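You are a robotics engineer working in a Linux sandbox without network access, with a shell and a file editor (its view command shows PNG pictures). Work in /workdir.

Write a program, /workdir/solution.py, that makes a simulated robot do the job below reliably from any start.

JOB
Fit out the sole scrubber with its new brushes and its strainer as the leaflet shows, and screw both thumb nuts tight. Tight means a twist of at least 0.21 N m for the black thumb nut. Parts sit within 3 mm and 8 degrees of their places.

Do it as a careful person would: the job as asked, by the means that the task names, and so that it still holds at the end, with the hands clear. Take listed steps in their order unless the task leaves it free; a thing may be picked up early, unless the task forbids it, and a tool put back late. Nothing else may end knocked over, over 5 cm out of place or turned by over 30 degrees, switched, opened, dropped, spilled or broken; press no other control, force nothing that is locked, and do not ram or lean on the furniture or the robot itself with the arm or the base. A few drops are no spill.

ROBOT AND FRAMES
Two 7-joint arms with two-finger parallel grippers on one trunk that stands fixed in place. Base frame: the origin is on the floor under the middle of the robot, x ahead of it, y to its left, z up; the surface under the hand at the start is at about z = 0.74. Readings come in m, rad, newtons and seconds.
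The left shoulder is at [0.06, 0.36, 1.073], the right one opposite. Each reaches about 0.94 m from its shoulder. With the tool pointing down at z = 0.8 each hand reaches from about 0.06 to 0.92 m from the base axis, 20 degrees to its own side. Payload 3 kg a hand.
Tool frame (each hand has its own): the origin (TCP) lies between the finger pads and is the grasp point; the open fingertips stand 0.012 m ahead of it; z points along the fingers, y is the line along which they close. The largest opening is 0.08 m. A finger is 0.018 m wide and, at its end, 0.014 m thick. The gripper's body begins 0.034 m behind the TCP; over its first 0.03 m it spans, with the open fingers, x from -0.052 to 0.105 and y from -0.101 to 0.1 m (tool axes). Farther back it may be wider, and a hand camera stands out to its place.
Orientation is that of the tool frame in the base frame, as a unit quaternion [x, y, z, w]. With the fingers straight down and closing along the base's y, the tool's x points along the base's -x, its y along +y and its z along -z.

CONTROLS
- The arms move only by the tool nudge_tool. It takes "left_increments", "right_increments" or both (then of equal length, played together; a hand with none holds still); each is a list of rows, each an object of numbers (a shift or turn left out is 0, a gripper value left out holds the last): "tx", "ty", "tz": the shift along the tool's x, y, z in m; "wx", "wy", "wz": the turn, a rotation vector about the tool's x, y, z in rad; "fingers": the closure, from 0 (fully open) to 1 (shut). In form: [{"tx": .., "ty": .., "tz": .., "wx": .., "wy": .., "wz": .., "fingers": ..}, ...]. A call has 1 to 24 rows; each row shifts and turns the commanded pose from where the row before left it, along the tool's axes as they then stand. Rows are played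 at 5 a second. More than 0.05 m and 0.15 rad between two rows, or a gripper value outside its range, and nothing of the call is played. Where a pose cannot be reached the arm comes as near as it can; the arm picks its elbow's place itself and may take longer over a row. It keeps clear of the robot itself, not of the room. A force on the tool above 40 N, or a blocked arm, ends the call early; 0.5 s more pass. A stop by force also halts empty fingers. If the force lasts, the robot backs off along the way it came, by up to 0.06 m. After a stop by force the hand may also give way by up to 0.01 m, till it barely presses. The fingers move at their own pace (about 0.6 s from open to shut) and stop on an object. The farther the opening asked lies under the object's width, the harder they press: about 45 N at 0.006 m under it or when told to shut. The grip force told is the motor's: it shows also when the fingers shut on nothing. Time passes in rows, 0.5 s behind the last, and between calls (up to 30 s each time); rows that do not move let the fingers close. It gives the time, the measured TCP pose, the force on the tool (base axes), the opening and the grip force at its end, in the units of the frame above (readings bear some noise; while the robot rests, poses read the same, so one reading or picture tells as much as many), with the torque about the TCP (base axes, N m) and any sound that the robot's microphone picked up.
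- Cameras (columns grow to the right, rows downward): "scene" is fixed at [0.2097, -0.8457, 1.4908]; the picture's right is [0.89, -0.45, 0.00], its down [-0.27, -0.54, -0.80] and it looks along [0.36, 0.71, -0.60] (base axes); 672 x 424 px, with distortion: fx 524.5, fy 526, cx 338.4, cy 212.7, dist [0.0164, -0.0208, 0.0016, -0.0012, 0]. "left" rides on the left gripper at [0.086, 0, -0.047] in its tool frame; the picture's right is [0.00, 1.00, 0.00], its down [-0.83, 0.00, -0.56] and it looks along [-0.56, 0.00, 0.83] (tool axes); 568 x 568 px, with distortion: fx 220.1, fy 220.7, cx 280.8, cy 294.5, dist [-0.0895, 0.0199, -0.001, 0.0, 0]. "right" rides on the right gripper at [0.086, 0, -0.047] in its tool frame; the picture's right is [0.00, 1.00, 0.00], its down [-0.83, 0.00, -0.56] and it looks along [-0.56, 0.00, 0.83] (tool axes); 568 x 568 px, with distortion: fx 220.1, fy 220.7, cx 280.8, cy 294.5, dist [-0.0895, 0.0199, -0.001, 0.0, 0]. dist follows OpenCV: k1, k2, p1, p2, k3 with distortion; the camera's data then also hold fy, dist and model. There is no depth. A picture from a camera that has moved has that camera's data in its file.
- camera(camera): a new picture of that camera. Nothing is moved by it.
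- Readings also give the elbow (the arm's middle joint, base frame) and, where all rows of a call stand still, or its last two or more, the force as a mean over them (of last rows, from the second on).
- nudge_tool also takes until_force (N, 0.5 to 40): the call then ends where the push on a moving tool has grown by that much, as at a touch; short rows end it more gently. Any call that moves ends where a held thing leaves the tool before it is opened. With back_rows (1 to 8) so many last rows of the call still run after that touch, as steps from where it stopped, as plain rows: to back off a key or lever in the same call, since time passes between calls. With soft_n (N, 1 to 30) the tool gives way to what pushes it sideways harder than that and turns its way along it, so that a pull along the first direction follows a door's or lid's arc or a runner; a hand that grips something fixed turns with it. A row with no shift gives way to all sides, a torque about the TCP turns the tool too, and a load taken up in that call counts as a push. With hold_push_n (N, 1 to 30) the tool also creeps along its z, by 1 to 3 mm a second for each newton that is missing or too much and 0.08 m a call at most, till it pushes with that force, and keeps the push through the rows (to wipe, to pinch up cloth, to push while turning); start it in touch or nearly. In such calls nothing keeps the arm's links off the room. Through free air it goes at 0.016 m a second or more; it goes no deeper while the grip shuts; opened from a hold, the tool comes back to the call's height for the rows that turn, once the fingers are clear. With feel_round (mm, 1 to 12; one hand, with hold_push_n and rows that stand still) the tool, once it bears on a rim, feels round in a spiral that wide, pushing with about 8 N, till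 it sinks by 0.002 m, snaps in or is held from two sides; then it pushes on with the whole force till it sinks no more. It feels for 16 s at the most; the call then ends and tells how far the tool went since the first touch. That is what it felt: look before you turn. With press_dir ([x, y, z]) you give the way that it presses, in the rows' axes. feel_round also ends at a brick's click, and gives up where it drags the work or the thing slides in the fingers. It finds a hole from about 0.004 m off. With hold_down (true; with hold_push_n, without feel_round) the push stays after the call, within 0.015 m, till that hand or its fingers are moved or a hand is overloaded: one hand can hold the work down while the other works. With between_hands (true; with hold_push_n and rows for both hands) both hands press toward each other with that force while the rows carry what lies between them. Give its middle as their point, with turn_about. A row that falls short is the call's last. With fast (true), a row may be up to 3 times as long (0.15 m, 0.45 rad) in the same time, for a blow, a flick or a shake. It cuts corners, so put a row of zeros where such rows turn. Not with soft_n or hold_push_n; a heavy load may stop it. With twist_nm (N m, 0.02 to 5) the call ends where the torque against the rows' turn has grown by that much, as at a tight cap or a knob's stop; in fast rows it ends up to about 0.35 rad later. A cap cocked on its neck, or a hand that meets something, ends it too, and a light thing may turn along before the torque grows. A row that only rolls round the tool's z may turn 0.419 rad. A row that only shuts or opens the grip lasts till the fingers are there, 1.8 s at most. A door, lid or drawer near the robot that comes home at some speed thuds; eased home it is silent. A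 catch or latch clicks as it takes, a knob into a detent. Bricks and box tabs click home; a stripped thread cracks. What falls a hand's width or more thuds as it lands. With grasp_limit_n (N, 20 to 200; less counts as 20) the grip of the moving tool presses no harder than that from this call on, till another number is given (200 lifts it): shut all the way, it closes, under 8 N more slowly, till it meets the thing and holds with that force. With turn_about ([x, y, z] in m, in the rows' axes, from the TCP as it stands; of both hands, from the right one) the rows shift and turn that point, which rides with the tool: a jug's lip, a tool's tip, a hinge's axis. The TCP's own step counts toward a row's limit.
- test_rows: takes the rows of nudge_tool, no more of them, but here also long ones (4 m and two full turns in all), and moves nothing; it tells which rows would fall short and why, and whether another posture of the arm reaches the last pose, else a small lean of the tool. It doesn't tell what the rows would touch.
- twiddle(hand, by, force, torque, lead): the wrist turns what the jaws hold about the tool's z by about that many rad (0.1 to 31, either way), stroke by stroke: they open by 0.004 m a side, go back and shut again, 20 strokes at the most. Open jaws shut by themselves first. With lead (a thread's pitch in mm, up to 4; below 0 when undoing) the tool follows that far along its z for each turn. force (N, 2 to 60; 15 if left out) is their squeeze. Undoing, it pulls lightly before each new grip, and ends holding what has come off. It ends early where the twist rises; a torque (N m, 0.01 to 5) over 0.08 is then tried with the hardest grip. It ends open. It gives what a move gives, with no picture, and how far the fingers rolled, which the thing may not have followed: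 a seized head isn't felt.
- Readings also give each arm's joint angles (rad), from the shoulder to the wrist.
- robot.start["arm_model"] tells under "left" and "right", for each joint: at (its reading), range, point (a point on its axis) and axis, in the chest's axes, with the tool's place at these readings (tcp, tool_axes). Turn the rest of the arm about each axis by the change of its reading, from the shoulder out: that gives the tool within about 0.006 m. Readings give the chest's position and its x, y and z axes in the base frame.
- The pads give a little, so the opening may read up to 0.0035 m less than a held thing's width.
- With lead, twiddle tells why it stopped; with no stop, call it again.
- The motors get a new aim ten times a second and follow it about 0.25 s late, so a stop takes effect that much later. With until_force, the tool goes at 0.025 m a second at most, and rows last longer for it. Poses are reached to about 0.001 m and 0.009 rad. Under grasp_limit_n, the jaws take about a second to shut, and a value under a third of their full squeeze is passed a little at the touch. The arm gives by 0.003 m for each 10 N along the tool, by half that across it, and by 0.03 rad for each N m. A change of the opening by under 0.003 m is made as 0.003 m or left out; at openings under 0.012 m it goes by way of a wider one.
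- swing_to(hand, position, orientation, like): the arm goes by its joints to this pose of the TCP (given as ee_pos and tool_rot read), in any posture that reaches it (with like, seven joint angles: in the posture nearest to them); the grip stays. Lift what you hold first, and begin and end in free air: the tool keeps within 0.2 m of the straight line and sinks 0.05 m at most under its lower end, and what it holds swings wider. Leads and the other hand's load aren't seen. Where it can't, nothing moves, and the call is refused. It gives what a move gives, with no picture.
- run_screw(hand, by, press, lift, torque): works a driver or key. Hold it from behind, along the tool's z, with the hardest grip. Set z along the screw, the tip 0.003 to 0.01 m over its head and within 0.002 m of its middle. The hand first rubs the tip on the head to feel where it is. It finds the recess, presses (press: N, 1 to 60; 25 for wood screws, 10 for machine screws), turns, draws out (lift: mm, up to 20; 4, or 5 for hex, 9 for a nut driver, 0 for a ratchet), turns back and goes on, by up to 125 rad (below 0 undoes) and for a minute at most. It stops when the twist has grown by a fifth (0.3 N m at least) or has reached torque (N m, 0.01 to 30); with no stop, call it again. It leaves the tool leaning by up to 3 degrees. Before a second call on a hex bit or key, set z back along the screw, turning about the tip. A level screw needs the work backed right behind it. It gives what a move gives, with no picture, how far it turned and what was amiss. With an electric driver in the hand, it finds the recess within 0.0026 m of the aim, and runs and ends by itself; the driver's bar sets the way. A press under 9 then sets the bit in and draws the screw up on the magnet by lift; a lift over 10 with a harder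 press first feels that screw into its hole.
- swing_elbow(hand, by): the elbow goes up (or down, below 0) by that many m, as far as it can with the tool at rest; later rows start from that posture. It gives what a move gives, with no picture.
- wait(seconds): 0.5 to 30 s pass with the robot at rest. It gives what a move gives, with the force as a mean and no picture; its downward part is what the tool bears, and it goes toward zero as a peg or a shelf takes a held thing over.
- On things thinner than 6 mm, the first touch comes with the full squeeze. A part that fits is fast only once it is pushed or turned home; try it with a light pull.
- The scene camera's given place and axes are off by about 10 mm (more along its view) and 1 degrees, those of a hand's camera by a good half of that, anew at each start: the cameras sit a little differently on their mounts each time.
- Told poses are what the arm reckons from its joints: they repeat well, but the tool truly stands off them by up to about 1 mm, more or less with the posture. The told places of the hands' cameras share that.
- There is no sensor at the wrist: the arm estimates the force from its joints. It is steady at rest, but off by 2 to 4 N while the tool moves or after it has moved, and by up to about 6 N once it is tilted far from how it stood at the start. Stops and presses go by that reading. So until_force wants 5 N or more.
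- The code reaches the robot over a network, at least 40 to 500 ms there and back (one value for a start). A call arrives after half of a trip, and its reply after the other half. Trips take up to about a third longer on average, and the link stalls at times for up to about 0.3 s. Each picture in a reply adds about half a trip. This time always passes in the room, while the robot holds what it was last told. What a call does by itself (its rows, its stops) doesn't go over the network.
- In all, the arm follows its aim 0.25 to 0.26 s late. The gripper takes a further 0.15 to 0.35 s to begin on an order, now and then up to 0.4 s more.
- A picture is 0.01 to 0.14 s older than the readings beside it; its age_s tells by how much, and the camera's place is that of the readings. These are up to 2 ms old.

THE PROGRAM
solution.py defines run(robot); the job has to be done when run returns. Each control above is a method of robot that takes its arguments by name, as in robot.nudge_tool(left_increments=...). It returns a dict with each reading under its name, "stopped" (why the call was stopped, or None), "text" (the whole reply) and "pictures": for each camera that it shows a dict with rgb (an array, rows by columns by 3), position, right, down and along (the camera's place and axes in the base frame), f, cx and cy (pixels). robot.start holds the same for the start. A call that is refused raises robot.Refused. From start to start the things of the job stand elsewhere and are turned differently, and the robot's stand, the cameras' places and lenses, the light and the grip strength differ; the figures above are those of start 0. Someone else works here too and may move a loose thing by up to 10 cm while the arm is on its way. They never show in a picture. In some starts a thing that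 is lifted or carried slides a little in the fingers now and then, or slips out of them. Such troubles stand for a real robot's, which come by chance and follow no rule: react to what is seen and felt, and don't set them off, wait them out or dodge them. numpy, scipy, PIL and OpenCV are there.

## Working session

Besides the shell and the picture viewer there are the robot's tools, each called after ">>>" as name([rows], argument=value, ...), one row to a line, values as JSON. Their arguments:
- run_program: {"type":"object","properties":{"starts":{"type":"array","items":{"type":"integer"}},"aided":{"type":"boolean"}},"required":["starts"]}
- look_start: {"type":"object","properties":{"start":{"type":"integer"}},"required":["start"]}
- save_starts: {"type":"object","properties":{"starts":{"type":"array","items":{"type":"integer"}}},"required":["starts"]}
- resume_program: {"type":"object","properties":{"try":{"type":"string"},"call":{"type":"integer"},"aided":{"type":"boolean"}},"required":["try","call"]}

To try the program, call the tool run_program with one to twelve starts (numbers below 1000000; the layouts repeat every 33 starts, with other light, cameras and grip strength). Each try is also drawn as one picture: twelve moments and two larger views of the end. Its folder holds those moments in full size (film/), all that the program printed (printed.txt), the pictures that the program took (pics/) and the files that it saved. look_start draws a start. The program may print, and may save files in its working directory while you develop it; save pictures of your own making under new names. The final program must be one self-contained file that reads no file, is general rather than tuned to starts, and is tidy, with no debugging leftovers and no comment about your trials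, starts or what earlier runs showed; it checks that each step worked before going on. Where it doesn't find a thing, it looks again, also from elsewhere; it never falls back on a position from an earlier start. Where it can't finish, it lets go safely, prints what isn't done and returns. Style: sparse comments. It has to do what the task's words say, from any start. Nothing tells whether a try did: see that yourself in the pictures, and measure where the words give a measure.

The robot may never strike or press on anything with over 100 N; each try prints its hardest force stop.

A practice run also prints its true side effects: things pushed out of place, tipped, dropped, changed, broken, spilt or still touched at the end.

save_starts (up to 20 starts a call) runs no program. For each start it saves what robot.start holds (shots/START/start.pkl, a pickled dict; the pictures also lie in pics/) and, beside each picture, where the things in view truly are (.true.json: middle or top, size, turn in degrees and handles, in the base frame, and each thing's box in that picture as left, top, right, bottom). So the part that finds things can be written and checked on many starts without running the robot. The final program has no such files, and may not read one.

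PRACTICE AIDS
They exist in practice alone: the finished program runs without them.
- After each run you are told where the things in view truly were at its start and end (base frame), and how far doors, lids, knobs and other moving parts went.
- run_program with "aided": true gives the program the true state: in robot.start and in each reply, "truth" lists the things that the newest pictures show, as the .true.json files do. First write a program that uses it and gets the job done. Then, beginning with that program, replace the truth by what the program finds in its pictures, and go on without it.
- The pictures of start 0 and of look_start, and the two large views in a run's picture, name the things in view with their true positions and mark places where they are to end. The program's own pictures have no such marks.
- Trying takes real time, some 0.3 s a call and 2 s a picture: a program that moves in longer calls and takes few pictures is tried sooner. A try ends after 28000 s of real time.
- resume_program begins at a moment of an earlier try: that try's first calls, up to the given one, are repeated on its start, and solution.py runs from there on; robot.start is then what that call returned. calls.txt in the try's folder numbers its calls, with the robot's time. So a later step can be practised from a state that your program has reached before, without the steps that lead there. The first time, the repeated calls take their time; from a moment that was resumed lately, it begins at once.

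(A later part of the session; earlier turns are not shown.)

```bash
cd /workdir && ls && wc -l src/*.py && cat src/a_base.py
```

```text
a1.py
a2.py
a3.py
a4.py
a5.py
a6.py
build.py
cal0.py
cal1.npy
dev.py
e2.py
ed.py
ev.py
ev2.py
geo.py
lay.pkl
lay.py
leaf.py
lib0.py
m1.npy
m2.py
mkexp.py
mkres.py
mont.py
p1.py
p2.py
p3.py
pics
q.py
rect.py
runs
shots
sim.py
solution.py
src
src_v2
st.py
start0
t1.py
t10.py
t11.py
t12.py
t13.py
t14.py
t15.py
t16.py
t17.py
t18.py
t2.py
t20.py
t21.py
t22.py
t23.py
t24.py
t25.py
t26.py
t27.py
t28.py
t3.py
t4.py
t5.py
t6.py
t7.py
t8.py
t9.py
v
  385 src/a_base.py
  324 src/b_parts.py
  149 src/c_plan.py
   33 src/collect.py
  476 src/d_job.py
   40 src/dbg.py
   22 src/exp1.py
 1429 total
"""Fit out the sole scrubber as its leaflet shows and screw both thumb nuts tight.

Both hand cameras are first calibrated on the scrubber's body. Each part is then found, taken,
looked at in the fingers, put in its place and checked there before the next one is begun.
"""
from collections import namedtuple
from functools import cached_property
from itertools import combinations, compress, permutations, product

import cv2
import numpy as np
from scipy.ndimage import gaussian_filter1d, map_coordinates
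from scipy.optimize import least_squares, linear_sum_assignment
from scipy.spatial.transform import Rotation

MM = 0.001
UP = np.array([0.0, 0.0, 1.0])
UPRIGHT = np.eye(3)
DOWN = np.diag([-1.0, 1.0, -1.0])
CAMERA_AT = np.array([0.0855, 0.0, -0.0475])
CAMERA_AXES = np.array([[0.0, -0.8269, -0.5624], [1.0, 0.0, 0.0], [0.0, -0.5624, 0.8269]])
TABLE_Z = 0.74

# The scrubber, from the middle of its deck; x points from the drain to the back.
BODY_HALF = np.array([0.0817, 0.1243])
BODY_HEIGHT = 0.05
FOOT = 0.02
DRAIN = (-0.058, 0.0)
SLOTS = ((0.02, 0.025), (0.02, -0.025))
SPINDLES = ((0.02, 0.082), (0.02, -0.082))
SPINDLE_HEIGHT = 0.128
SHAFT_HEIGHT = 0.114
POCKET_DEPTH = 0.0105

TRAVEL_HEIGHT = 0.24
LOOK_HEIGHT = 0.1
OPEN = 0.08
FELL_SHORT = "the arm fell short"


class Mishap(Exception):
    """A try at a step that went wrong; the step can be tried again."""


class Trouble(Exception):
    """A step that cannot be finished."""


def turn(axis, angle):
    return Rotation.from_rotvec(np.multiply.outer(angle, np.eye(3)[axis])).as_matrix()


def tool_axes(pose):
    """A pose is (x, y, z, yaw, tilt, roll); a positive tilt raises the camera's side."""
    pose = np.asarray(pose, float)
    return turn(2, pose[..., 3]) @ turn(1, pose[..., 4]) @ turn(0, pose[..., 5]) @ DOWN


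def unit(v):
    return v / np.maximum(np.linalg.norm(v, axis=-1, keepdims=True), 1e-12)


def wrap(angle, period=2 * np.pi):
    return (angle + period / 2) % period - period / 2


def at_height(pose, z):
    return np.r_[pose[:2], z, pose[3:]]


def raised(pose, by):
    return pose + [0, 0, by, 0, 0, 0]


def closure(opening):
    return float(np.clip(1 - opening / OPEN, 0, 1))


class Frame:
    """An origin and a turn about the vertical; the lie tells how a fallen thing is tipped."""

    def __init__(self, x, y, z, yaw, lie=UPRIGHT):
        self.origin, self.yaw, self.lie = np.array([x, y, z], float), yaw, lie
        self.axes = turn(2, yaw) @ lie

    def moved(self, shift, swing=0.0):
        return Frame(*(self.origin + shift), self.yaw + swing, self.lie)

    def to_world(self, points):
        return np.asarray(points, float) @ self.axes.T + self.origin

    def to_local(self, points):
        return (np.asarray(points, float) - self.origin) @ self.axes


class View:
    """A hand camera's picture with its pose, corrected by the mount's calibration."""

    def __init__(self, picture, mount, hand_open=True):
        self.rgb, self.hand_open = picture["rgb"].astype(np.float32), hand_open
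        self.focal = np.array([picture["f"], picture.get("fy", picture["f"])])
        self.centre = np.array([picture["cx"], picture["cy"]])
        self.dist = np.array(picture.get("dist", np.zeros(5)), float)
        u, _, vt = np.linalg.svd(np.array([picture[k] for k in ("right", "down", "along")]).T)
        self.told_axes, self.told_at = u @ vt, np.array(picture["position"], float)
        self.tool = self.told_axes @ CAMERA_AXES.T
        self.tcp = self.told_at - self.tool @ CAMERA_AT
        self.set_mount(mount)

    def set_mount(self, mount):
        self.at = self.told_at + self.told_axes @ mount[:3]
        self.axes = self.told_axes @ Rotation.from_rotvec(mount[3:6]).as_matrix()

    @cached_property
    def edges(self):
        return edge_field(np.log(self.rgb + 30), 0.02)

    @cached_property
    def red_edges(self):
        r, g, b = np.moveaxis(cv2.GaussianBlur(self.rgb, (0, 0), 0.6), -1, 0)
        return edge_field(np.clip((r - g) / (r + g + 20), 0, 0.4), 0.025)

    def project(self, points):
        c = (np.asarray(points, float) - self.at) @ self.axes
        depth = np.maximum(c[..., 2], 1e-4)
        x, y = np.clip(c[..., 0] / depth, -3, 3), np.clip(c[..., 1] / depth, -3, 3)
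        k1, k2, p1, p2, k3 = self.dist
        r = x * x + y * y
        gain = 1 + r * (k1 + r * (k2 + r * k3))
        return np.stack([x * gain + 2 * p1 * x * y + p2 * (r + 2 * x * x),
                         y * gain + 2 * p2 * x * y + p1 * (r + 2 * y * y)], -1) * self.focal + self.centre

    def on_plane(self, pixels, z):
        flat = ((np.asarray(pixels, float) - self.centre) / self.focal).reshape(-1, 1, 2)
        flat = cv2.undistortPointsIter(flat, np.eye(3), self.dist, None, None, (3, 30, 1e-8))[:, 0]
        rays = np.c_[flat, np.ones(len(flat))] @ self.axes.T
        return self.at + rays * ((z - self.at[2]) / np.minimum(rays[:, 2], -1e-3))[:, None]

    def inside(self, pixels, border=3):
        size = np.array(self.rgb.shape[1::-1])
        return ((pixels > border) & (pixels < size - 1 - border)).all(-1)

    def clear_of_hand(self, points):
        """Whether the line of sight to the points passes in front of the fingers or between them."""
        rays = (np.asarray(points, float) - self.at) @ self.tool
        eye = (self.at - self.tcp) @ self.tool
        crossing = eye + rays * (0.012 - eye[0]) / np.minimum(rays[..., :1], -1e-6)
        between = self.hand_open & (np.abs(crossing[..., 1]) < 0.028) & (crossing[..., 2] > -0.022)
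        return between | (crossing[..., 2] > 0.015)

    def sees(self, points):
        return self.inside(self.project(points)) & self.clear_of_hand(points)


def edge_field(image, floor):
    """Per pixel: the edge's doubled direction (cosine, sine) and its strength, all up to 1."""
    gy, gx = np.gradient(np.atleast_3d(cv2.GaussianBlur(image, (0, 0), 0.7)), axis=(0, 1))
    field = np.dstack([(gx * gx - gy * gy).mean(2), (2 * gx * gy).mean(2), (gx * gx + gy * gy).mean(2)])
    return field / (cv2.dilate(field[..., 2], np.ones((3, 3))) + floor ** 2)[..., None]


def sample(image, pixels):
    flat = np.asarray(pixels, np.float32).reshape(-1, 2)
    rows = len(flat) // 1024 + 1
    grid = np.zeros((rows * 1024, 2), np.float32)
    grid[:len(flat)] = flat
    values = cv2.remap(image, grid.reshape(rows, 1024, 2), None, cv2.INTER_LINEAR,
                       borderMode=cv2.BORDER_REPLICATE)
    return values.reshape(rows * 1024, -1)[:len(flat)].reshape(np.shape(pixels)[:-1] + image.shape[2:])


class Arm:
    """One arm with its camera; keeps track of the commanded pose."""

    def __init__(self, robot, name):
        self.robot, self.name = robot, name
        self.side = 1 if name == "left" else -1
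        self.reply = robot.start
        self.mount = np.zeros(6)
        self.shoulder = np.array(robot.start["chest position"]) + robot.start["arm_model"][name]["point"][0]
        self.pose = self.measured()
        self.home, self.home_joints = self.pose, self.read("joint angles")
        self.body = None

    def read(self, what):
        return np.array(self.reply[f"{self.name}_{what}"], float)

    @property
    def table(self):
        return self.body.origin[2] - BODY_HEIGHT

    @property
    def gap(self):
        return float(self.read("finger_gap"))

    @property
    def holding(self):
        return self.gap > 0.006 and self.read("grasp_force") > 6

    def measured(self):
        axes = Rotation.from_quat(self.read("tool_rot")).as_matrix() @ DOWN
        yaw, tilt, roll = Rotation.from_matrix(axes).as_euler("ZYX")
        position = self.read("ee_pos")
        expected = self.bearing(position) + self.side * self.read("joint angles")[6]
        return np.r_[position, expected + wrap(yaw - expected), tilt, roll]

    def bearing(self, position):
        offset = np.asarray(position)[..., :2] - self.shoulder[:2]
        return np.arctan2(offset[..., 1], offset[..., 0])

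    @staticmethod
    def rows(poses):
        axes = tool_axes(poses)
        shifts = np.einsum("nij,ni->nj", axes[:-1], np.diff(poses[:, :3], axis=0))
        turns = Rotation.from_matrix(axes[:-1].transpose(0, 2, 1) @ axes[1:]).as_rotvec()
        return [dict(zip(("tx", "ty", "tz", "wx", "wy", "wz"), map(float, row))) for row in np.c_[shifts, turns]]

    def move(self, *waypoints, step=0.04, opening=None, **options):
        """Go through the waypoints; returns why the arm stopped early, or None."""
        poses = [self.pose]
        for goal in map(np.asarray, waypoints):
            way = goal - poses[-1]
            count = int(np.ceil(max(np.linalg.norm(way[:3]) / step, np.linalg.norm(way[3:]) / 0.125) - 1e-3))
            poses += list(np.linspace(poses[-1], goal, count + 1)[1:])
        if len(poses) == 1:
            poses.append(self.pose)
        if step > 0.015:
            poses.insert(1, 0.7 * poses[0] + 0.3 * poses[1])
            poses.insert(-1, 0.3 * poses[-2] + 0.7 * poses[-1])
        poses = np.array(poses)
        rows = self.rows(poses)
        if opening is not None:
            rows[0]["fingers"] = closure(opening)
        for first in range(0, len(rows), 24):
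            self.reply = self.robot.nudge_tool(**{f"{self.name}_increments": rows[first:first + 24]}, **options)
            self.pose = poses[min(first + 24, len(rows))]
            error = self.measured() - self.pose
            if self.reply["stopped"] or np.linalg.norm(error[:3]) > 0.004 or np.linalg.norm(error[3:]) > 0.03:
                self.pose = self.measured()
                return self.reply["stopped"] or FELL_SHORT
            if "until_force" not in options:
                self.pose = self.pose + 0.25 * error
        return None

    def settle(self, pose):
        """Go to a pose nearby and take out what the joints' friction leaves over."""
        for _ in range(5):
            stopped = self.move(pose, step=0.01)
            error = self.measured() - pose
            if stopped or np.linalg.norm(error * [1, 1, 0, 0.04, 0, 0]) < 0.00055:
                break
            self.pose = pose + 0.7 * error

    def swing_home(self):
        """Take up the first posture again; the elbow wanders over many moves."""
        orientation = Rotation.from_matrix(tool_axes(self.home)).as_quat()
        try:
            self.reply = self.robot.swing_to(hand=self.name, position=self.home[:3].tolist(),
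                                             orientation=orientation.tolist(), like=self.home_joints.tolist())
        except self.robot.Refused:
#D            log('  swing refused')
            return
        self.pose = self.measured()

    def fingers(self, opening):
        self.reply = self.robot.nudge_tool(**{f"{self.name}_increments": [{"fingers": closure(opening)}]})

    def rest(self):
        self.reply = self.robot.wait(seconds=0.5)

    def look(self):
        self.rest()
        return View(self.robot.camera(camera=self.name)["pictures"][self.name], self.mount, self.gap > OPEN - 0.004)


# ---------------------------------------------------------------- the scrubber's body

def green_mask(view):
    r, g, b = np.moveaxis(cv2.GaussianBlur(view.rgb, (0, 0), 1.0), -1, 0)
    return (g > 1.2 * r + 4) & (g > 0.95 * b)


def long_axis(points):
    x, y = np.linalg.eigh(np.cov(points.T))[1][:, 1]
    return np.arctan2(y, x)


def rough_body(views):
    """The middle of the largest green patch that has the deck's size, or None."""
    found = []
    for view in views:
        count, labels, stats, _ = cv2.connectedComponentsWithStats(green_mask(view).astype(np.uint8))
        for label in 1 + np.argsort(-stats[1:, 4])[:3]:
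            pixels = np.argwhere(labels == label)[::3, ::-1]
            points = view.on_plane(pixels, TABLE_Z + 0.8 * BODY_HEIGHT)[:, :2]
            box = cv2.minAreaRect(points.astype(np.float32))
            misfit = np.abs(np.sort(box[1]) - 2 * BODY_HALF - 0.015).sum()
            if misfit < 0.09:
                found.append((misfit, *box[0], wrap(long_axis(cv2.boxPoints(box)) - np.pi / 2, np.pi)))
    if not found:
        return None
    _, x, y, yaw = min(found)
    return Frame(x, y, TABLE_Z + BODY_HEIGHT, yaw)


def deck_outline(view, body):
    """Points on those edges of the deck that stand against the table, with their outward normals."""
    eye = body.to_local(view.at)
    points, normals = [], []
    for axis in (0, 1):
        for sign in (-1, 1):
            if sign * eye[axis] < BODY_HALF[axis] - 0.008:
                edge = np.zeros((32, 3))
                edge[:, axis] = sign * BODY_HALF[axis]
                edge[:, 1 - axis] = np.linspace(-0.9, 0.9, 32) * BODY_HALF[1 - axis]
                points.append(edge)
                normals.append(np.tile(sign * np.eye(3)[axis], (32, 1)))
    return np.concatenate(points), np.concatenate(normals)


def find_edges(view, channel, points, normals, reach, least):
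    """Where the channel falls most steeply along each level normal: (found, pixels, image normals)."""
    pixels = view.project(points)
    along = unit(view.project(points + MM * np.cross(UP, normals)) - pixels)
    across = along[:, ::-1] * [1, -1]
    across *= np.sign(((view.project(points + MM * normals) - pixels) * across).sum(1))[:, None]
    steps = np.arange(-reach, reach + 0.01, 0.25)
    line = pixels[:, None] + across[:, None] * steps[:, None]
    profile = np.mean([map_coordinates(channel, (line + k * along[:, None]).T[::-1], order=1, mode="nearest").T
                       for k in (-1.5, -0.5, 0.5, 1.5)], 0)
    fall = -4 * gaussian_filter1d(profile, 4, axis=1, order=1, mode="nearest")
    k, n = fall[:, 1:-1].argmax(1) + 1, np.arange(len(points))
    before, peak, after = fall[n, k - 1], fall[n, k], fall[n, k + 1]
    offset = steps[k] + 0.125 * np.clip((before - after) / np.minimum(before - 2 * peak + after, -1e-9), -1, 1)
    found = (peak > least) & (np.abs(steps[k]) < reach - 0.5) & view.sees(points)
    return found, pixels + across * offset[:, None], across


def deck_edges(view, body, reach):
    points, normals = deck_outline(view, body)
    r, g, b = np.moveaxis(view.rgb, -1, 0)
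    green = g - r - np.maximum(b - g, 0)
    found, pixels, across = find_edges(view, green, body.to_world(points), normals @ body.axes.T, reach, 4.0)
    return points[found], pixels[found], across[found]


def calibrate(views, body, deck_z=None):
    """Fit the camera's mount and the body's place to the deck's outline in all views."""
    x = np.r_[np.zeros(6), body.origin, body.yaw, 0.0]
    height, leeway = (body.origin[2], 0.01) if deck_z is None else (deck_z, 0.0001)

    def residuals(x, edges):
        frame, out = Frame(*x[6:10]), []
        for view, (points, pixels, across) in zip(views, edges):
            view.set_mount(x[:6])
            out.append(((view.project(frame.to_world(points)) - pixels) * across).sum(1) + x[10])
        return np.concatenate(out)

    def priors(x):
        return np.r_[x[:3] / 0.05, x[3:6] / 0.1, np.full(9, (x[8] - height) / leeway / 10), x[10]]

    for reach in (32, 20, 10, 5, 4):
        for view in views:
            view.set_mount(x[:6])
        edges = [deck_edges(view, Frame(*x[6:10]), reach) for view in views]
        x = least_squares(lambda x: np.r_[residuals(x, edges), priors(x)], x, loss="soft_l1", f_scale=0.3,
                          x_scale="jac", max_nfev=40).x
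    misses = np.abs(residuals(x, edges))
    good = (misses < 0.8).sum() > 50 * len(views) and np.median(misses) < 0.4
    return x[:6], Frame(*x[6:10]), good


def refit_body(view, body):
    """The body's place as this one view shows it, which takes out the arm's error in this posture."""
    x = np.zeros(3)

    def moved(x):
        return body.moved([x[0], x[1], 0], x[2])

    for reach in (6, 3):
        points, pixels, across = deck_edges(view, moved(x), reach)
        x = least_squares(lambda x: np.r_[((view.project(moved(x).to_world(points)) - pixels) * across).sum(1),
                                          x / [0.002, 0.002, 0.01]],
                          x, loss="cauchy", f_scale=0.4, x_scale=[0.001, 0.001, 0.01]).x
    return moved(x)
```

```bash
cd /workdir && cat src/b_parts.py
```

```text
# ---------------------------------------------------------------- shapes

class Solid:
    """An upright prism whose ground plan is a rectangle grown by a radius."""

    def __init__(self, radius, bottom, top, half=(0.0, 0.0), frame=Frame(0, 0, 0, 0)):
        self.radius, self.bottom, self.top, self.half, self.frame = radius, bottom, top, np.array(half), frame
        self.highest = frame.origin[2] + top

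    def at(self, frame):
        return Solid(self.radius, self.bottom, self.top, self.half, frame)

    def distance(self, points):
        p = self.frame.to_local(points)
        dx, dy = np.abs(p[..., 0]) - self.half[0], np.abs(p[..., 1]) - self.half[1]
        return corner(corner(dx, dy) - self.radius, np.maximum(p[..., 2] - self.top, self.bottom - p[..., 2]))

    def rim(self, z):
        """Points round the prism at that height, with their tangents."""
        if not self.half.any():
            angle = np.linspace(0, 2 * np.pi, 16 if self.radius < 0.01 else 32, endpoint=False)
            normals = np.c_[np.cos(angle), np.sin(angle), 0 * angle]
            return self.radius * normals + z * UP, np.cross(UP, normals)
        points, tangents = [], []
        for axis, sign in product((0, 1), (-1, 1)):
            middle, along = sign * np.eye(3)[axis] * (self.half[axis] + self.radius), np.eye(3)[1 - axis]
            for share in np.linspace(-0.9, 0.9, 12):
                points.append(middle + along * share * self.half[1 - axis] + z * UP)
                tangents.append(along)
        return np.array(points), np.array(tangents)


class Leaflet:
    """The board behind the scrubber; it leans back from the middle of its lower edge."""
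    HALF_WIDTH, LENGTH, LEAN = 0.21, 0.3, 0.47

    def __init__(self, frame):
        self.frame, self.highest = frame, frame.origin[2] + self.LENGTH

    def distance(self, points):
        x, y, z = np.moveaxis(self.frame.to_local(points), -1, 0)
        steepest = self.LEAN - 0.05
        front = z * np.sin(steepest) - x * np.cos(steepest)
        return corner(corner(front, z - self.LENGTH * np.cos(steepest)), np.abs(y) - self.HALF_WIDTH) - 0.002


def corner(a, b):
    """The distance from the meet of two square-standing half spaces, given the distance from each."""
    return np.hypot(np.maximum(a, 0), np.maximum(b, 0)) + np.minimum(np.maximum(a, b), 0)


def foot(body):
    return Solid(0, -BODY_HEIGHT, 0.008 - BODY_HEIGHT, BODY_HALF + [0, FOOT], body)


def hidden(points, eye, solids, depth=0.2, steps=40):
    rays = points[..., None, :] + unit(eye - points)[..., None, :] * np.linspace(0, depth, steps + 1)[1:, None]
    return np.min([solid.distance(rays) for solid in solids] + [np.ones(rays.shape[:-1])], 0).min(-1) < -0.0003


class Kind:
    """A sort of part, measured in mm from the middle of its underside.

    Sections are (radius, bottom, top), the widest first. The tint is its colour over the table's.
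    The leans are the angles in degrees at which it can come to rest after a fall.
    """

    def __init__(self, name, sections, grip_height, width, tint, leans, bore=6.5, half=(0, 0), shiny=False):
        self.name, self.grip_height, self.width = name, grip_height * MM, width * MM
        self.tint, self.shiny, self.round = np.array(tint), shiny, not any(half)
        self.falls = [turn(int(self.round), np.radians(lean)) for lean in leans]
        self.reversible = 180 not in leans
        self.solids = [Solid(*np.multiply(section, MM), np.multiply(half, MM)) for section in sections]
        self.height = max(solid.top for solid in self.solids)
        widest = self.solids[0]
        self.radius = widest.radius + np.hypot(*widest.half)
        self.hull = Solid(widest.radius, 0, self.height, widest.half)
        self.waist = (widest.bottom + widest.top) / 2 if self.round else self.height / 2
        rims = [widest.rim(widest.bottom), widest.rim(widest.top)]
        rims += [solid.rim(solid.top if solid.top > widest.top else solid.bottom) for solid in self.solids[1:]]
        ends = (0,) if name == "thumb nut" else (0, self.height)
        rims += [Solid(bore * MM, 0, 0).rim(z) for z in ends if bore]
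        self.points, self.tangents = (np.concatenate(column) for column in zip(*rims))
        self.face = widest.rim(widest.top)[0] * [0.75, 0.75, 1]

    def flanks(self, eye):
        """Points on the lines where a round part's wall turns away from the eye."""
        side = unit(np.cross(UP, eye))
        return np.array([sign * solid.radius * side + z * UP for solid in self.solids for sign in (-1, 1)
                         for z in np.arange(solid.bottom + MM, solid.top, 0.002)])


RING = [(28, 0, 19), (13, 19, 20)]
STRAINER = Kind("strainer", [(15, 0, 10), (6.7, 10, 28)], 25.5, 13, (0.58, 0.55, 0.62), (90, 115, 180),
                bore=0, shiny=True)
STRIP = Kind("red strip brush", [(2.7, 1.2, 13.3), (0, 13.3, 33)], 31, 29.2, (0.5, 0.18, 0.17), (-94, 94, 180),
             bore=0, half=(47, 12), shiny=True)
DISC = Kind("splash disc", [(28, 0, 3), (12.5, 3, 14)], 16.5, 24.6, (0.67, 0.72, 0.85), (180,))
BLACK_RING = Kind("black ring", RING, 14, 56, (0.16, 0.15, 0.18), (90,))
BLUE_RING = Kind("blue ring", RING, 14, 56, (0.2, 0.36, 0.8), (90,))
WHITE_RING = Kind("white ring", RING, 14, 56, (0.86, 0.89, 0.99), (90,))
SPACER = Kind("spacer", [(12, 0, 14)], 14, 23, (1.1, 0.77, 0.36), (90,))
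FLANGE = Kind("clamp flange", [(20, 0, 8.5), (16, 8.5, 12)], 13.5, 38.2, (0.85, 0.72, 0.85), (90, 180), shiny=True)
NUT = Kind("thumb nut", [(16, 4.5, 19.2), (9.5, 0, 4.5)], 17, 30.7, (0.3, 0.3, 0.34), (90, 180), bore=4.5)
ON_END = turn(1, np.radians(94))
STACK = (DISC, BLACK_RING, SPACER, BLUE_RING, SPACER, WHITE_RING, FLANGE, NUT)


class Part:
    """A part where it lies. A fallen strip is righted in two grips, by way of standing on its end."""

    def __init__(self, kind, frame):
        self.kind, self.frame = kind, frame
        self.hull = kind.hull.at(frame)
        self.middle = frame.to_world(kind.height / 2 * UP)
        self.upright = frame.lie is UPRIGHT
        self.on_side = abs(frame.lie[2, 2]) < 0.7
        self.any_yaw = kind.round and not self.on_side
        self.needs_upending = kind is STRIP and not self.upright and frame.lie is not ON_END
        self.width = kind.width if self.upright else np.ptp(kind.points @ frame.lie[1])
        self.spot = at_height(self.middle, frame.origin[2] + (kind.points @ frame.lie[2]).min() * (not self.upright))


def resting(kind, spot, yaw=0.0, lie=UPRIGHT):
    """The part as it rests with its middle over the spot."""
    x, y, _ = spot - turn(2, yaw) @ lie @ UP * kind.height / 2
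    lowest = 0.0 if lie is UPRIGHT else (kind.points @ lie[2]).min()
    return Part(kind, Frame(x, y, spot[2] - lowest, yaw, lie))


# ---------------------------------------------------------------- finding things

LEAST_SCORE = 0.2


def grid(reach, step):
    steps = np.arange(-reach, reach + step / 2, step)
    return np.array([(x, y, 0) for x, y in product(steps, steps)])


def edge_votes(view, field, points, tangents, shifts):
    """How well the picture's edges run along the given ones, for each shift and point."""
    along = unit(view.project(points + MM * tangents) - view.project(points))
    wanted = np.c_[along[:, 1] ** 2 - along[:, 0] ** 2, -2 * along[:, 0] * along[:, 1]]
    return (sample(field, view.project(points + shifts[:, None]))[..., :2] * wanted).sum(-1)


def mean_vote(part, view, points, tangents, shifts, screens):
    """A strip's bristles are all edges, so only its red silhouette counts."""
    kind, frame, eye = part.kind, part.frame, part.frame.to_local(view.at)
    shown = ~hidden(points, eye, kind.solids, 0.03, 12)
    if kind is STRIP:
        shown &= ~hidden(points, eye, kind.solids, -0.03, 12)
    points, tangents = frame.to_world(points[shown]), tangents[shown] @ frame.axes.T
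    shown = view.sees(points) & ~hidden(points, view.at, screens)
    if 2 * shown.sum() <= len(shown):
        return None
    field = view.red_edges if kind is STRIP else view.edges
    return edge_votes(view, field, points[shown], tangents[shown], shifts).mean(-1)


def edge_match(part, view, shifts, screens):
    """The score for each shift, or None. Seen edge-on, rims match any straight line, so the flanks must too."""
    kind = part.kind
    rims = mean_vote(part, view, kind.points, kind.tangents, shifts, screens)
    if rims is None or not (kind.round and part.on_side):
        return rims
    points = kind.flanks(part.frame.to_local(view.at))
    flanks = mean_vote(part, view, points, np.broadcast_to(UP, points.shape), shifts, screens)
    return None if flanks is None else np.minimum(0.7 * rims + 0.3 * flanks, 0.3 * rims + 0.7 * flanks)


def search(part, views, screens, reach, step, swing=0.0):
    """The best match of the part's edges near where it is thought to be: (score, part)."""
    best, shifts = (0.0, part), grid(reach, step)
    turns = 0 if part.any_yaw else int(np.ceil(swing * part.kind.radius / step / 1.5))
    for angle in np.linspace(-swing, swing, 2 * turns + 1) * (turns > 0):
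        arm = part.middle - part.frame.origin
        turned = Part(part.kind, part.frame.moved(arm - turn(2, angle) @ arm, angle))
        scores = [s for s in (edge_match(turned, view, shifts, screens) for view in views) if s is not None]
        if scores and np.mean(scores, 0).max() > best[0]:
            scores = np.mean(scores, 0)
            best = scores.max(), Part(part.kind, turned.frame.moved(shifts[scores.argmax()]))
    return best


def colour_match(part, views):
    kind = part.kind
    face = part.frame.to_world(kind.face)
    around = part.middle + Solid(kind.radius + 0.014, 0, 0).rim(-kind.height / 2)[0]
    tints = [np.median(sample(v.rgb, v.project(face)), 0) / (np.median(sample(v.rgb, v.project(around)), 0) + 1)
             for v in views]
    off = np.log((np.median(tints, 0) + 0.1) / (kind.tint + 0.1))
    bright, hue = (0.9, 0.45) if kind.shiny or part.on_side else (0.5, 0.3)
    return np.exp(-0.5 * (off.mean() / bright) ** 2 - 0.5 * ((off - off.mean()) ** 2).sum() / hue ** 2)


def locate(part, views, screens, reach, swing=0.15):
    """Fit the part to the views, from coarse to fine: (score, part)."""
    lever = part.kind.radius
    for level in ((reach, 0.002, swing), (0.003, 0.0007, 0.0025 / lever), (0.0008, 0.0002, 0.0006 / lever)):
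        score, part = search(part, views, screens, *level)
        if score < 0.1:
            return 0.0, part
    return score * colour_match(part, views), part


def locate_fallen(part, views, screens):
    """Fit the part in each of the ways it can lie after a fall, and return the best fit."""
    kind = part.kind
    lies = [UPRIGHT, *kind.falls] + [ON_END] * (part.frame.lie is ON_END)
    fits = [locate(resting(kind, part.spot, part.frame.yaw, lie), views, screens, 0.016, np.pi if kind.round else 0.15)
            for lie in lies]
#D    DEBUG['fits'] = fits
    return max(fits, key=lambda fit: fit[0] * (1.1 if fit[1].upright else 1))


def nearest_views(views, spot, deck, count=4):
    point = spot + 0.012 * UP
    usable = [v for v in views if v.sees(point) and not hidden(point, v.at, [deck])]
    return sorted(usable, key=lambda v: np.linalg.norm(v.at - point) ** 2 / (v.at - point)[2])[:count]


def find_leaflet(views, body):
    side, up = np.eye(3)[1], turn(1, Leaflet.LEAN) @ UP
    share, half = np.linspace(0.05, 0.95, 12)[:, None], Leaflet.HALF_WIDTH * side
    points = np.r_[share * half, -share * half, half + 0.2 * share * up, 0.2 * share * up - half]
    tangents = np.repeat([side, up], 24, 0)
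    outside = points + 0.02 * np.repeat([-np.eye(3)[0], -np.eye(3)[0], side, -side], 12, 0)
    frame = Frame(*body.to_world([0.27, 0, -BODY_HEIGHT]), body.yaw)
    for blur, reach, step, swing in ((4, 0.16, 0.01, 0.16), (1.5, 0.012, 0.003, 0.04)):
        fields = [cv2.GaussianBlur(view.edges, (0, 0), blur) for view in views]
        shifts, found = grid(reach, step), []
        for yaw in frame.yaw + np.linspace(-swing, swing, 9):
            turned, votes = Frame(*frame.origin, yaw), []
            for view, field in zip(views, fields):
                shown = view.sees(turned.to_world(points))
                on, off = (edge_votes(view, field, turned.to_world(p[shown]), tangents[shown] @ turned.axes.T, shifts)
                           for p in (points, outside))
                votes.append(on - np.abs(off))
            scores = np.concatenate(votes, 1).mean(1)
            found.append((scores.max(), *(frame.origin + shifts[scores.argmax()]), yaw))
        score, frame = max(found)[0], Frame(*max(found)[1:])
    return Leaflet(frame) if score > 0.15 else None


def plan_view(views, z, deck):
    """The table from above, merged from all views: (points, edge strength, colour)."""
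    x, y = np.meshgrid(np.arange(0.28, 1.04, 0.003), np.arange(-0.675, 0.675, 0.003), indexing="ij")
    points = np.stack([x, y, np.full_like(x, z)], -1)
    total, weights = 0, 1e-9
    for view in views:
        rays, pixels = view.at - points, view.project(points)
        weight = view.sees(points) * (rays[..., 2] / (rays * rays).sum(-1)) ** 3
        if z < deck.frame.origin[2]:
            weight *= deck.distance(points + rays * ((deck.frame.origin[2] - z) / rays[..., 2:])) > 0.003
        strength = cv2.GaussianBlur(sample(view.edges[..., 2], pixels), (0, 0), 2.0)
        total = total + weight[..., None] * np.log(np.dstack([strength + 0.02, sample(view.rgb, pixels) + 10]))
        weights = weights + weight
    merged = np.exp(total / weights[..., None]) * (weights > 1e-3)[..., None]
    return points, merged[..., 0].astype(np.float32), merged[..., 1:]


def table_top(strength):
    """The hull of the large plain areas, which leaves out the table's edges and the floor."""
    plain = strength < np.percentile(strength, 60) + 0.05
    _, labels, stats, _ = cv2.connectedComponentsWithStats(plain.astype(np.uint8))
    large = plain & (stats[labels, 4] > 0.1 * plain.size)
    hull = cv2.convexHull(np.argwhere(large if large.any() else plain)[:, ::-1])
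    return cv2.fillConvexPoly(np.zeros(plain.shape), hull, 1) > 0


def likely_parts(views, kinds, deck, known):
    """A guess wherever something of a kind's size lies on the table, apart from the known things."""
    points, strength, colour = plan_view(views, deck.frame.origin[2] - BODY_HEIGHT + 0.012, deck)
    points = points - 0.012 * UP
    free = np.min([thing.distance(points) for thing in known], 0) > 0.008
    free &= table_top(strength)
    strength = (strength - cv2.morphologyEx(strength, cv2.MORPH_OPEN, np.ones((33, 33)))) * free
    for kind in dict.fromkeys(kind for kind in kinds if kind.round):
        blobs = cv2.GaussianBlur(strength, (0, 0), 0.5 * kind.radius / 0.003)
        peaks = free & (blobs == cv2.dilate(blobs, np.ones((7, 7)))) & (blobs > 0.06)
        yield from (resting(kind, spot) for spot in points[peaks])
    if STRIP in kinds:
        red = free & (colour[..., 0] > 1.8 * colour[..., 1]) & (colour[..., 2] < 1.3 * colour[..., 1])
        count, labels = cv2.connectedComponents(red.astype(np.uint8))
        for blob in (points[labels == label] for label in range(1, count)):
            if 150 < len(blob) < 1200:
                yield resting(STRIP, blob.mean(0), long_axis(blob[:, :2]))


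def find_parts(views, kinds, upset, earlier, deck, leaflet):
    """One part for each of the kinds, as far as seen; for the upset kinds, candidates in any lie."""
    known = [foot(deck.frame), leaflet]
    guesses = [*earlier, *likely_parts(views, kinds, deck, known)]
    found = [locate(part, nearest_views(views, part.spot, deck), [deck], 0.022) for part in guesses]
    others = [part for part in share_out(apart(found, known), kinds) if part.kind not in upset]
    known += [part.hull for part in others]
    guesses = [part for part in earlier if part.kind in upset] + list(likely_parts(views, upset, deck, known))
    found = [locate_fallen(part, nearest_views(views, part.spot, deck), [deck]) for part in guesses]
    return others + share_out(apart(found, known), 6 * upset, 0.6 * LEAST_SCORE)


def apart(found, things):
    return [(score, part) for score, part in found
            if min(thing.distance(part.spot + 0.005 * UP) for thing in things) > 0.005]


def share_out(found, kinds, least=LEAST_SCORE):
    """Give each kind its own spot so that the scores add up to the most."""
    spots = []
    for score, part in sorted(found, key=lambda item: -item[0]):
        for spot in spots:
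            if next(iter(spot.values()))[1].hull.distance(part.middle) < 0.008:
                spot.setdefault(part.kind, (score, part))
                break
        else:
            spots.append({part.kind: (score, part)})
    scores = np.array([[spot.get(kind, [0])[0] for spot in spots] for kind in kinds]).reshape(len(kinds), len(spots))
    pairs = zip(*linear_sum_assignment(scores, maximize=True))
#D    DEBUG['spots'] = spots; DEBUG['found'] = found
    return [spots[j][kinds[i]][1] for i, j in pairs if scores[i, j] > least]
```

```bash
cd /workdir && cat src/c_plan.py
```

```text
# ---------------------------------------------------------------- choosing grasps

FOREARM, UPPER_ARM, STRETCH, FOLDED = 0.393, 0.327, 0.717, 0.215
WRIST_BACK, WRIST_ASIDE = 0.207, 0.088
TWIST_RANGE = (-3.3, 1.75)
YAWS = np.radians(np.arange(-230, 231, 10))
TILTS = np.radians(np.arange(-35, 56, 2.5))
SETTING_TILTS = np.radians(np.arange(-55, 71, 2.5))
# Round the wrist: back along the forearm, inward along the wrist's axis, radius.
WRIST_BALLS = np.array([(0, 0, 0.052), (0, 0.04, 0.05), (0, 0.08, 0.05), (-0.04, 0, 0.05), (0.05, 0.08, 0.045),
                        (0.1, 0.07, 0.045), (0.15, 0.05, 0.05), (0.2, 0.02, 0.06)])


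def hand_balls(opening):
    """Balls (x, y, z, radius) that fill the fingers, the gripper and its camera, in the tool frame."""
    balls = [(x, side * (opening / 2 + y), z, 0.004) for x, side in product((-0.005, 0.005), (-1, 1))
             for y, z in ((0.004, 0.008), (0.01, 0.008), (0.011, 0.0), (0.013, -0.008), (0.018, -0.018))]
    for y, z in product(np.linspace(-0.093, 0.093, 17), (-0.045, -0.066, -0.09)):
        bulge = 0.009 + 0.2 * (1 - abs(y) / 0.1) * (-0.034 - z)
        balls += [(bulge, y, z, 0.012), (-bulge, y, z, 0.012)]
    balls += [(0.091, y, -0.064, 0.016) for y in (-0.015, 0.015)]
    balls += [(0.07, 0, -0.08, 0.02), (0.045, 0, -0.095, 0.02)]
    balls += [(-0.043, y, -0.051, 0.011) for y in (-0.01, 0.01)]
    balls += [(-0.045, y, -0.13, 0.03) for y in (-0.045, 0, 0.045)]
    balls += [(0, 0, z, 0.048) for z in (-0.14, -0.18, -0.22)]
    return np.array(balls)


def wrist(arm, poses):
    """The wrist's middle, the way back along the forearm and the wrist's axis, with the elbow up."""
    fingers = tool_axes(poses)[..., 2]
    top = poses[..., :3] - WRIST_BACK * fingers
    back, aside = unit(arm.shoulder - top), turn(2, arm.bearing(poses))[..., 1]
    for _ in range(2):
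        axis = np.cross(fingers, back)
        axis = -unit(axis + aside * np.maximum(0.1 - (axis * aside).sum(-1, keepdims=True), 0))
        middle = top + WRIST_ASIDE * np.cross(fingers, axis)
        span, line = np.linalg.norm(arm.shoulder - middle, axis=-1, keepdims=True), unit(arm.shoulder - middle)
        bend = np.arccos(np.clip((FOREARM ** 2 + span ** 2 - UPPER_ARM ** 2) / (2 * FOREARM * span), -1, 1)) + 0.2
        back = np.cos(bend) * line + np.sin(bend) * unit(UP - line * line[..., 2:])
    return middle, back, arm.side * axis


def stretch(arm, poses):
    return np.linalg.norm(wrist(arm, poses)[0] - arm.shoulder, axis=-1)


def within_reach(arm, pose):
    pose = np.array(pose, float)
    for _ in range(3):
        pose[:2] += max(stretch(arm, pose) - STRETCH + 0.005, 0) * unit(arm.shoulder[:2] - pose[:2])
    return pose


def clearances(arm, poses, opening, obstacles, target=None):
    """For each pose, how far the hand, wrist and forearm stay from each obstacle, the target and the table.

    The fingers may come as near to the last two as they like. The straighter the wrist, the farther
    it swings aside with the elbow, so the wider it is taken to be.
    """
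    hand, axes = hand_balls(opening), tool_axes(poses)
    middle, back, inward = (v[:, None] for v in wrist(arm, poses))
    bend = np.linalg.norm(np.cross(axes[:, None, :, 2], back), axis=-1, keepdims=True)
    swing = 0.02 * (1 / np.maximum(bend, 0.3) - 1) * np.sign(WRIST_BALLS[:, 1:2] - 0.04)
    centres = np.concatenate([poses[:, None, :3] + hand[:, :3] @ axes.transpose(0, 2, 1),
                              middle + WRIST_BALLS[:, :1] * back + (WRIST_BALLS[:, 1:2] + swing) * inward], 1)
    radii = np.r_[hand[:, 3], WRIST_BALLS[:, 2]]
    room = np.ones((len(poses), len(obstacles) + 2))
    for k, obstacle in enumerate(obstacles):
        near = obstacle.distance(poses[:, :3]) < (0.25 if obstacle.highest < arm.table + 0.06 else 0.5)
        room[near, k] = (obstacle.distance(centres[near]) - radii).min(1)
    centres, radii = centres[:, radii > 0.01], radii[radii > 0.01]
    if target is not None:
        room[:, -2] = (target.distance(centres) - radii).min(1)
    room[:, -1] = (centres[..., 2] - radii - arm.table).min(1)
    return room


def excess(value, scale):
    return (np.maximum(value, 0) / scale) ** 2


def pose_costs(arm, poses, opening, obstacles, target=None):
    """What speaks against each pose; infinite where it is out of reach or touches something."""
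    flat = poses.reshape(-1, 6)
    twist = arm.side * (flat[:, 3] - arm.bearing(flat))
    span = np.maximum(stretch(arm, flat), stretch(arm, raised(flat, LOOK_HEIGHT)))
    middle, back, _ = wrist(arm, flat)
    fingers, (outward, aside, _) = tool_axes(flat)[..., 2], turn(2, arm.bearing(flat)).transpose(2, 0, 1)
    bend = (np.cross(fingers, back) * aside).sum(1)
    lean = np.maximum((fingers * outward).sum(1), np.abs((fingers * aside).sum(1)))
    fit = ((span < STRETCH) & (np.linalg.norm((middle - arm.shoulder)[:, :2], axis=1) > FOLDED) & (bend > -0.2)
           & (lean < 0.85) & (twist > TWIST_RANGE[0]) & (twist < TWIST_RANGE[1]))
    room = np.zeros((len(flat), len(obstacles) + 2))
    room[fit] = clearances(arm, flat[fit], opening, obstacles, target)
    costs = (3 * excess(0.016 - room, 0.01).sum(1) + excess(0.005 - room, 0.001).sum(1) + excess(span - 0.68, 0.025)
             + excess(0.1 - bend, 0.15) + 0.1 * twist ** 2 + flat[:, 3:] ** 2 @ [0.3, 8, 60])
#D    DEBUG['room'] = room
    return np.where(room.min(1) > 0.0015, costs, np.inf).reshape(poses.shape[:-1])


def exact_grasps(kind):
    """Rows of (offset along the part, tilt, roll) that hold a part well enough to fit it."""
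    offsets = [0.0] if kind.round else np.linspace(-0.036, 0.036, 13)
    return np.array(list(product(offsets, [0.0] if kind is NUT else TILTS[::2], [0.0])))


def rough_grasps(part):
    """Rows as above that will do for moving a part on the table."""
    if part.kind is STRIP and part.frame.lie is not ON_END:
        offsets = np.linspace(-0.036, 0.036, 7)
    else:
        offsets = np.linspace(-1, 1, 3) * (0.007 if part.on_side else part.kind.radius / 4)
    rolls = 0.14 * (np.arange(-1, 2) if part.any_yaw else np.arange(-2, 3))
    return np.array(list(product(offsets, TILTS, rolls)))


def grip_poses(part, grasps):
    """For each grasp, the tool's poses at every yaw that the part allows."""
    kind, frame = part.kind, part.frame
    yaws = YAWS if part.any_yaw else wrap(frame.yaw, np.pi) + np.pi * np.arange(-1, 2)
    offset, tilt, roll, yaw = np.broadcast_arrays(*grasps.T[..., None], yaws)
    x, y, z = frame.to_world(kind.grip_height * UP) if part.upright else frame.to_world(kind.waist * UP) + 0.004 * UP
    z = np.maximum(z + 0.02 * (frame.lie is ON_END),
                   part.spot[2] + 0.0135 + (part.width / 2 + 0.02) * np.abs(np.sin(roll)))
    tips = 0.012 * (np.cos(tilt) - 1) + 0.009 * np.abs(np.sin(tilt))
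    return np.stack([x + offset * np.cos(yaw), y + offset * np.sin(yaw), z + tips, yaw, tilt, roll], -1)


def setting_down(part, pick):
    """The tilt that best sets the part upright once it is taken so, without letting it fall far.

    Returns (cost, the tool's pose at no yaw with the part's middle over a spot at the origin).
    """
    kind, grip = part.kind, tool_axes(pick * [0, 0, 0, 1, 1, 0])
    tilts = pick[4:5] if part.upright else SETTING_TILTS
    attitudes = turn(1, tilts) @ DOWN
    heights = attitudes[:, 2]
    upness = heights @ (part.frame.axes[:, 0 if part.needs_upending else 2] @ grip)
    lean = np.arccos(np.clip(np.abs(upness) if kind.reversible or part.needs_upending else upness, -1, 1))
    standing = -(heights @ ((part.frame.to_world(kind.points) - pick[:3]) @ grip).T).min(1)
    hand = hand_balls(OPEN)
    lowest = np.maximum(standing, (hand[:, 3] + 0.002 - heights @ hand[:, :3].T).max(1))
    costs = (lean / 0.15) ** 2 + (lowest - standing) / 0.0015 + 3 * tilts ** 2
    k = costs.argmin()
    x, y, _ = attitudes[k] @ ((pick[:3] - part.middle) @ grip)
    return costs[k], np.array([x, y, lowest[k], 0, tilts[k], 0])
```

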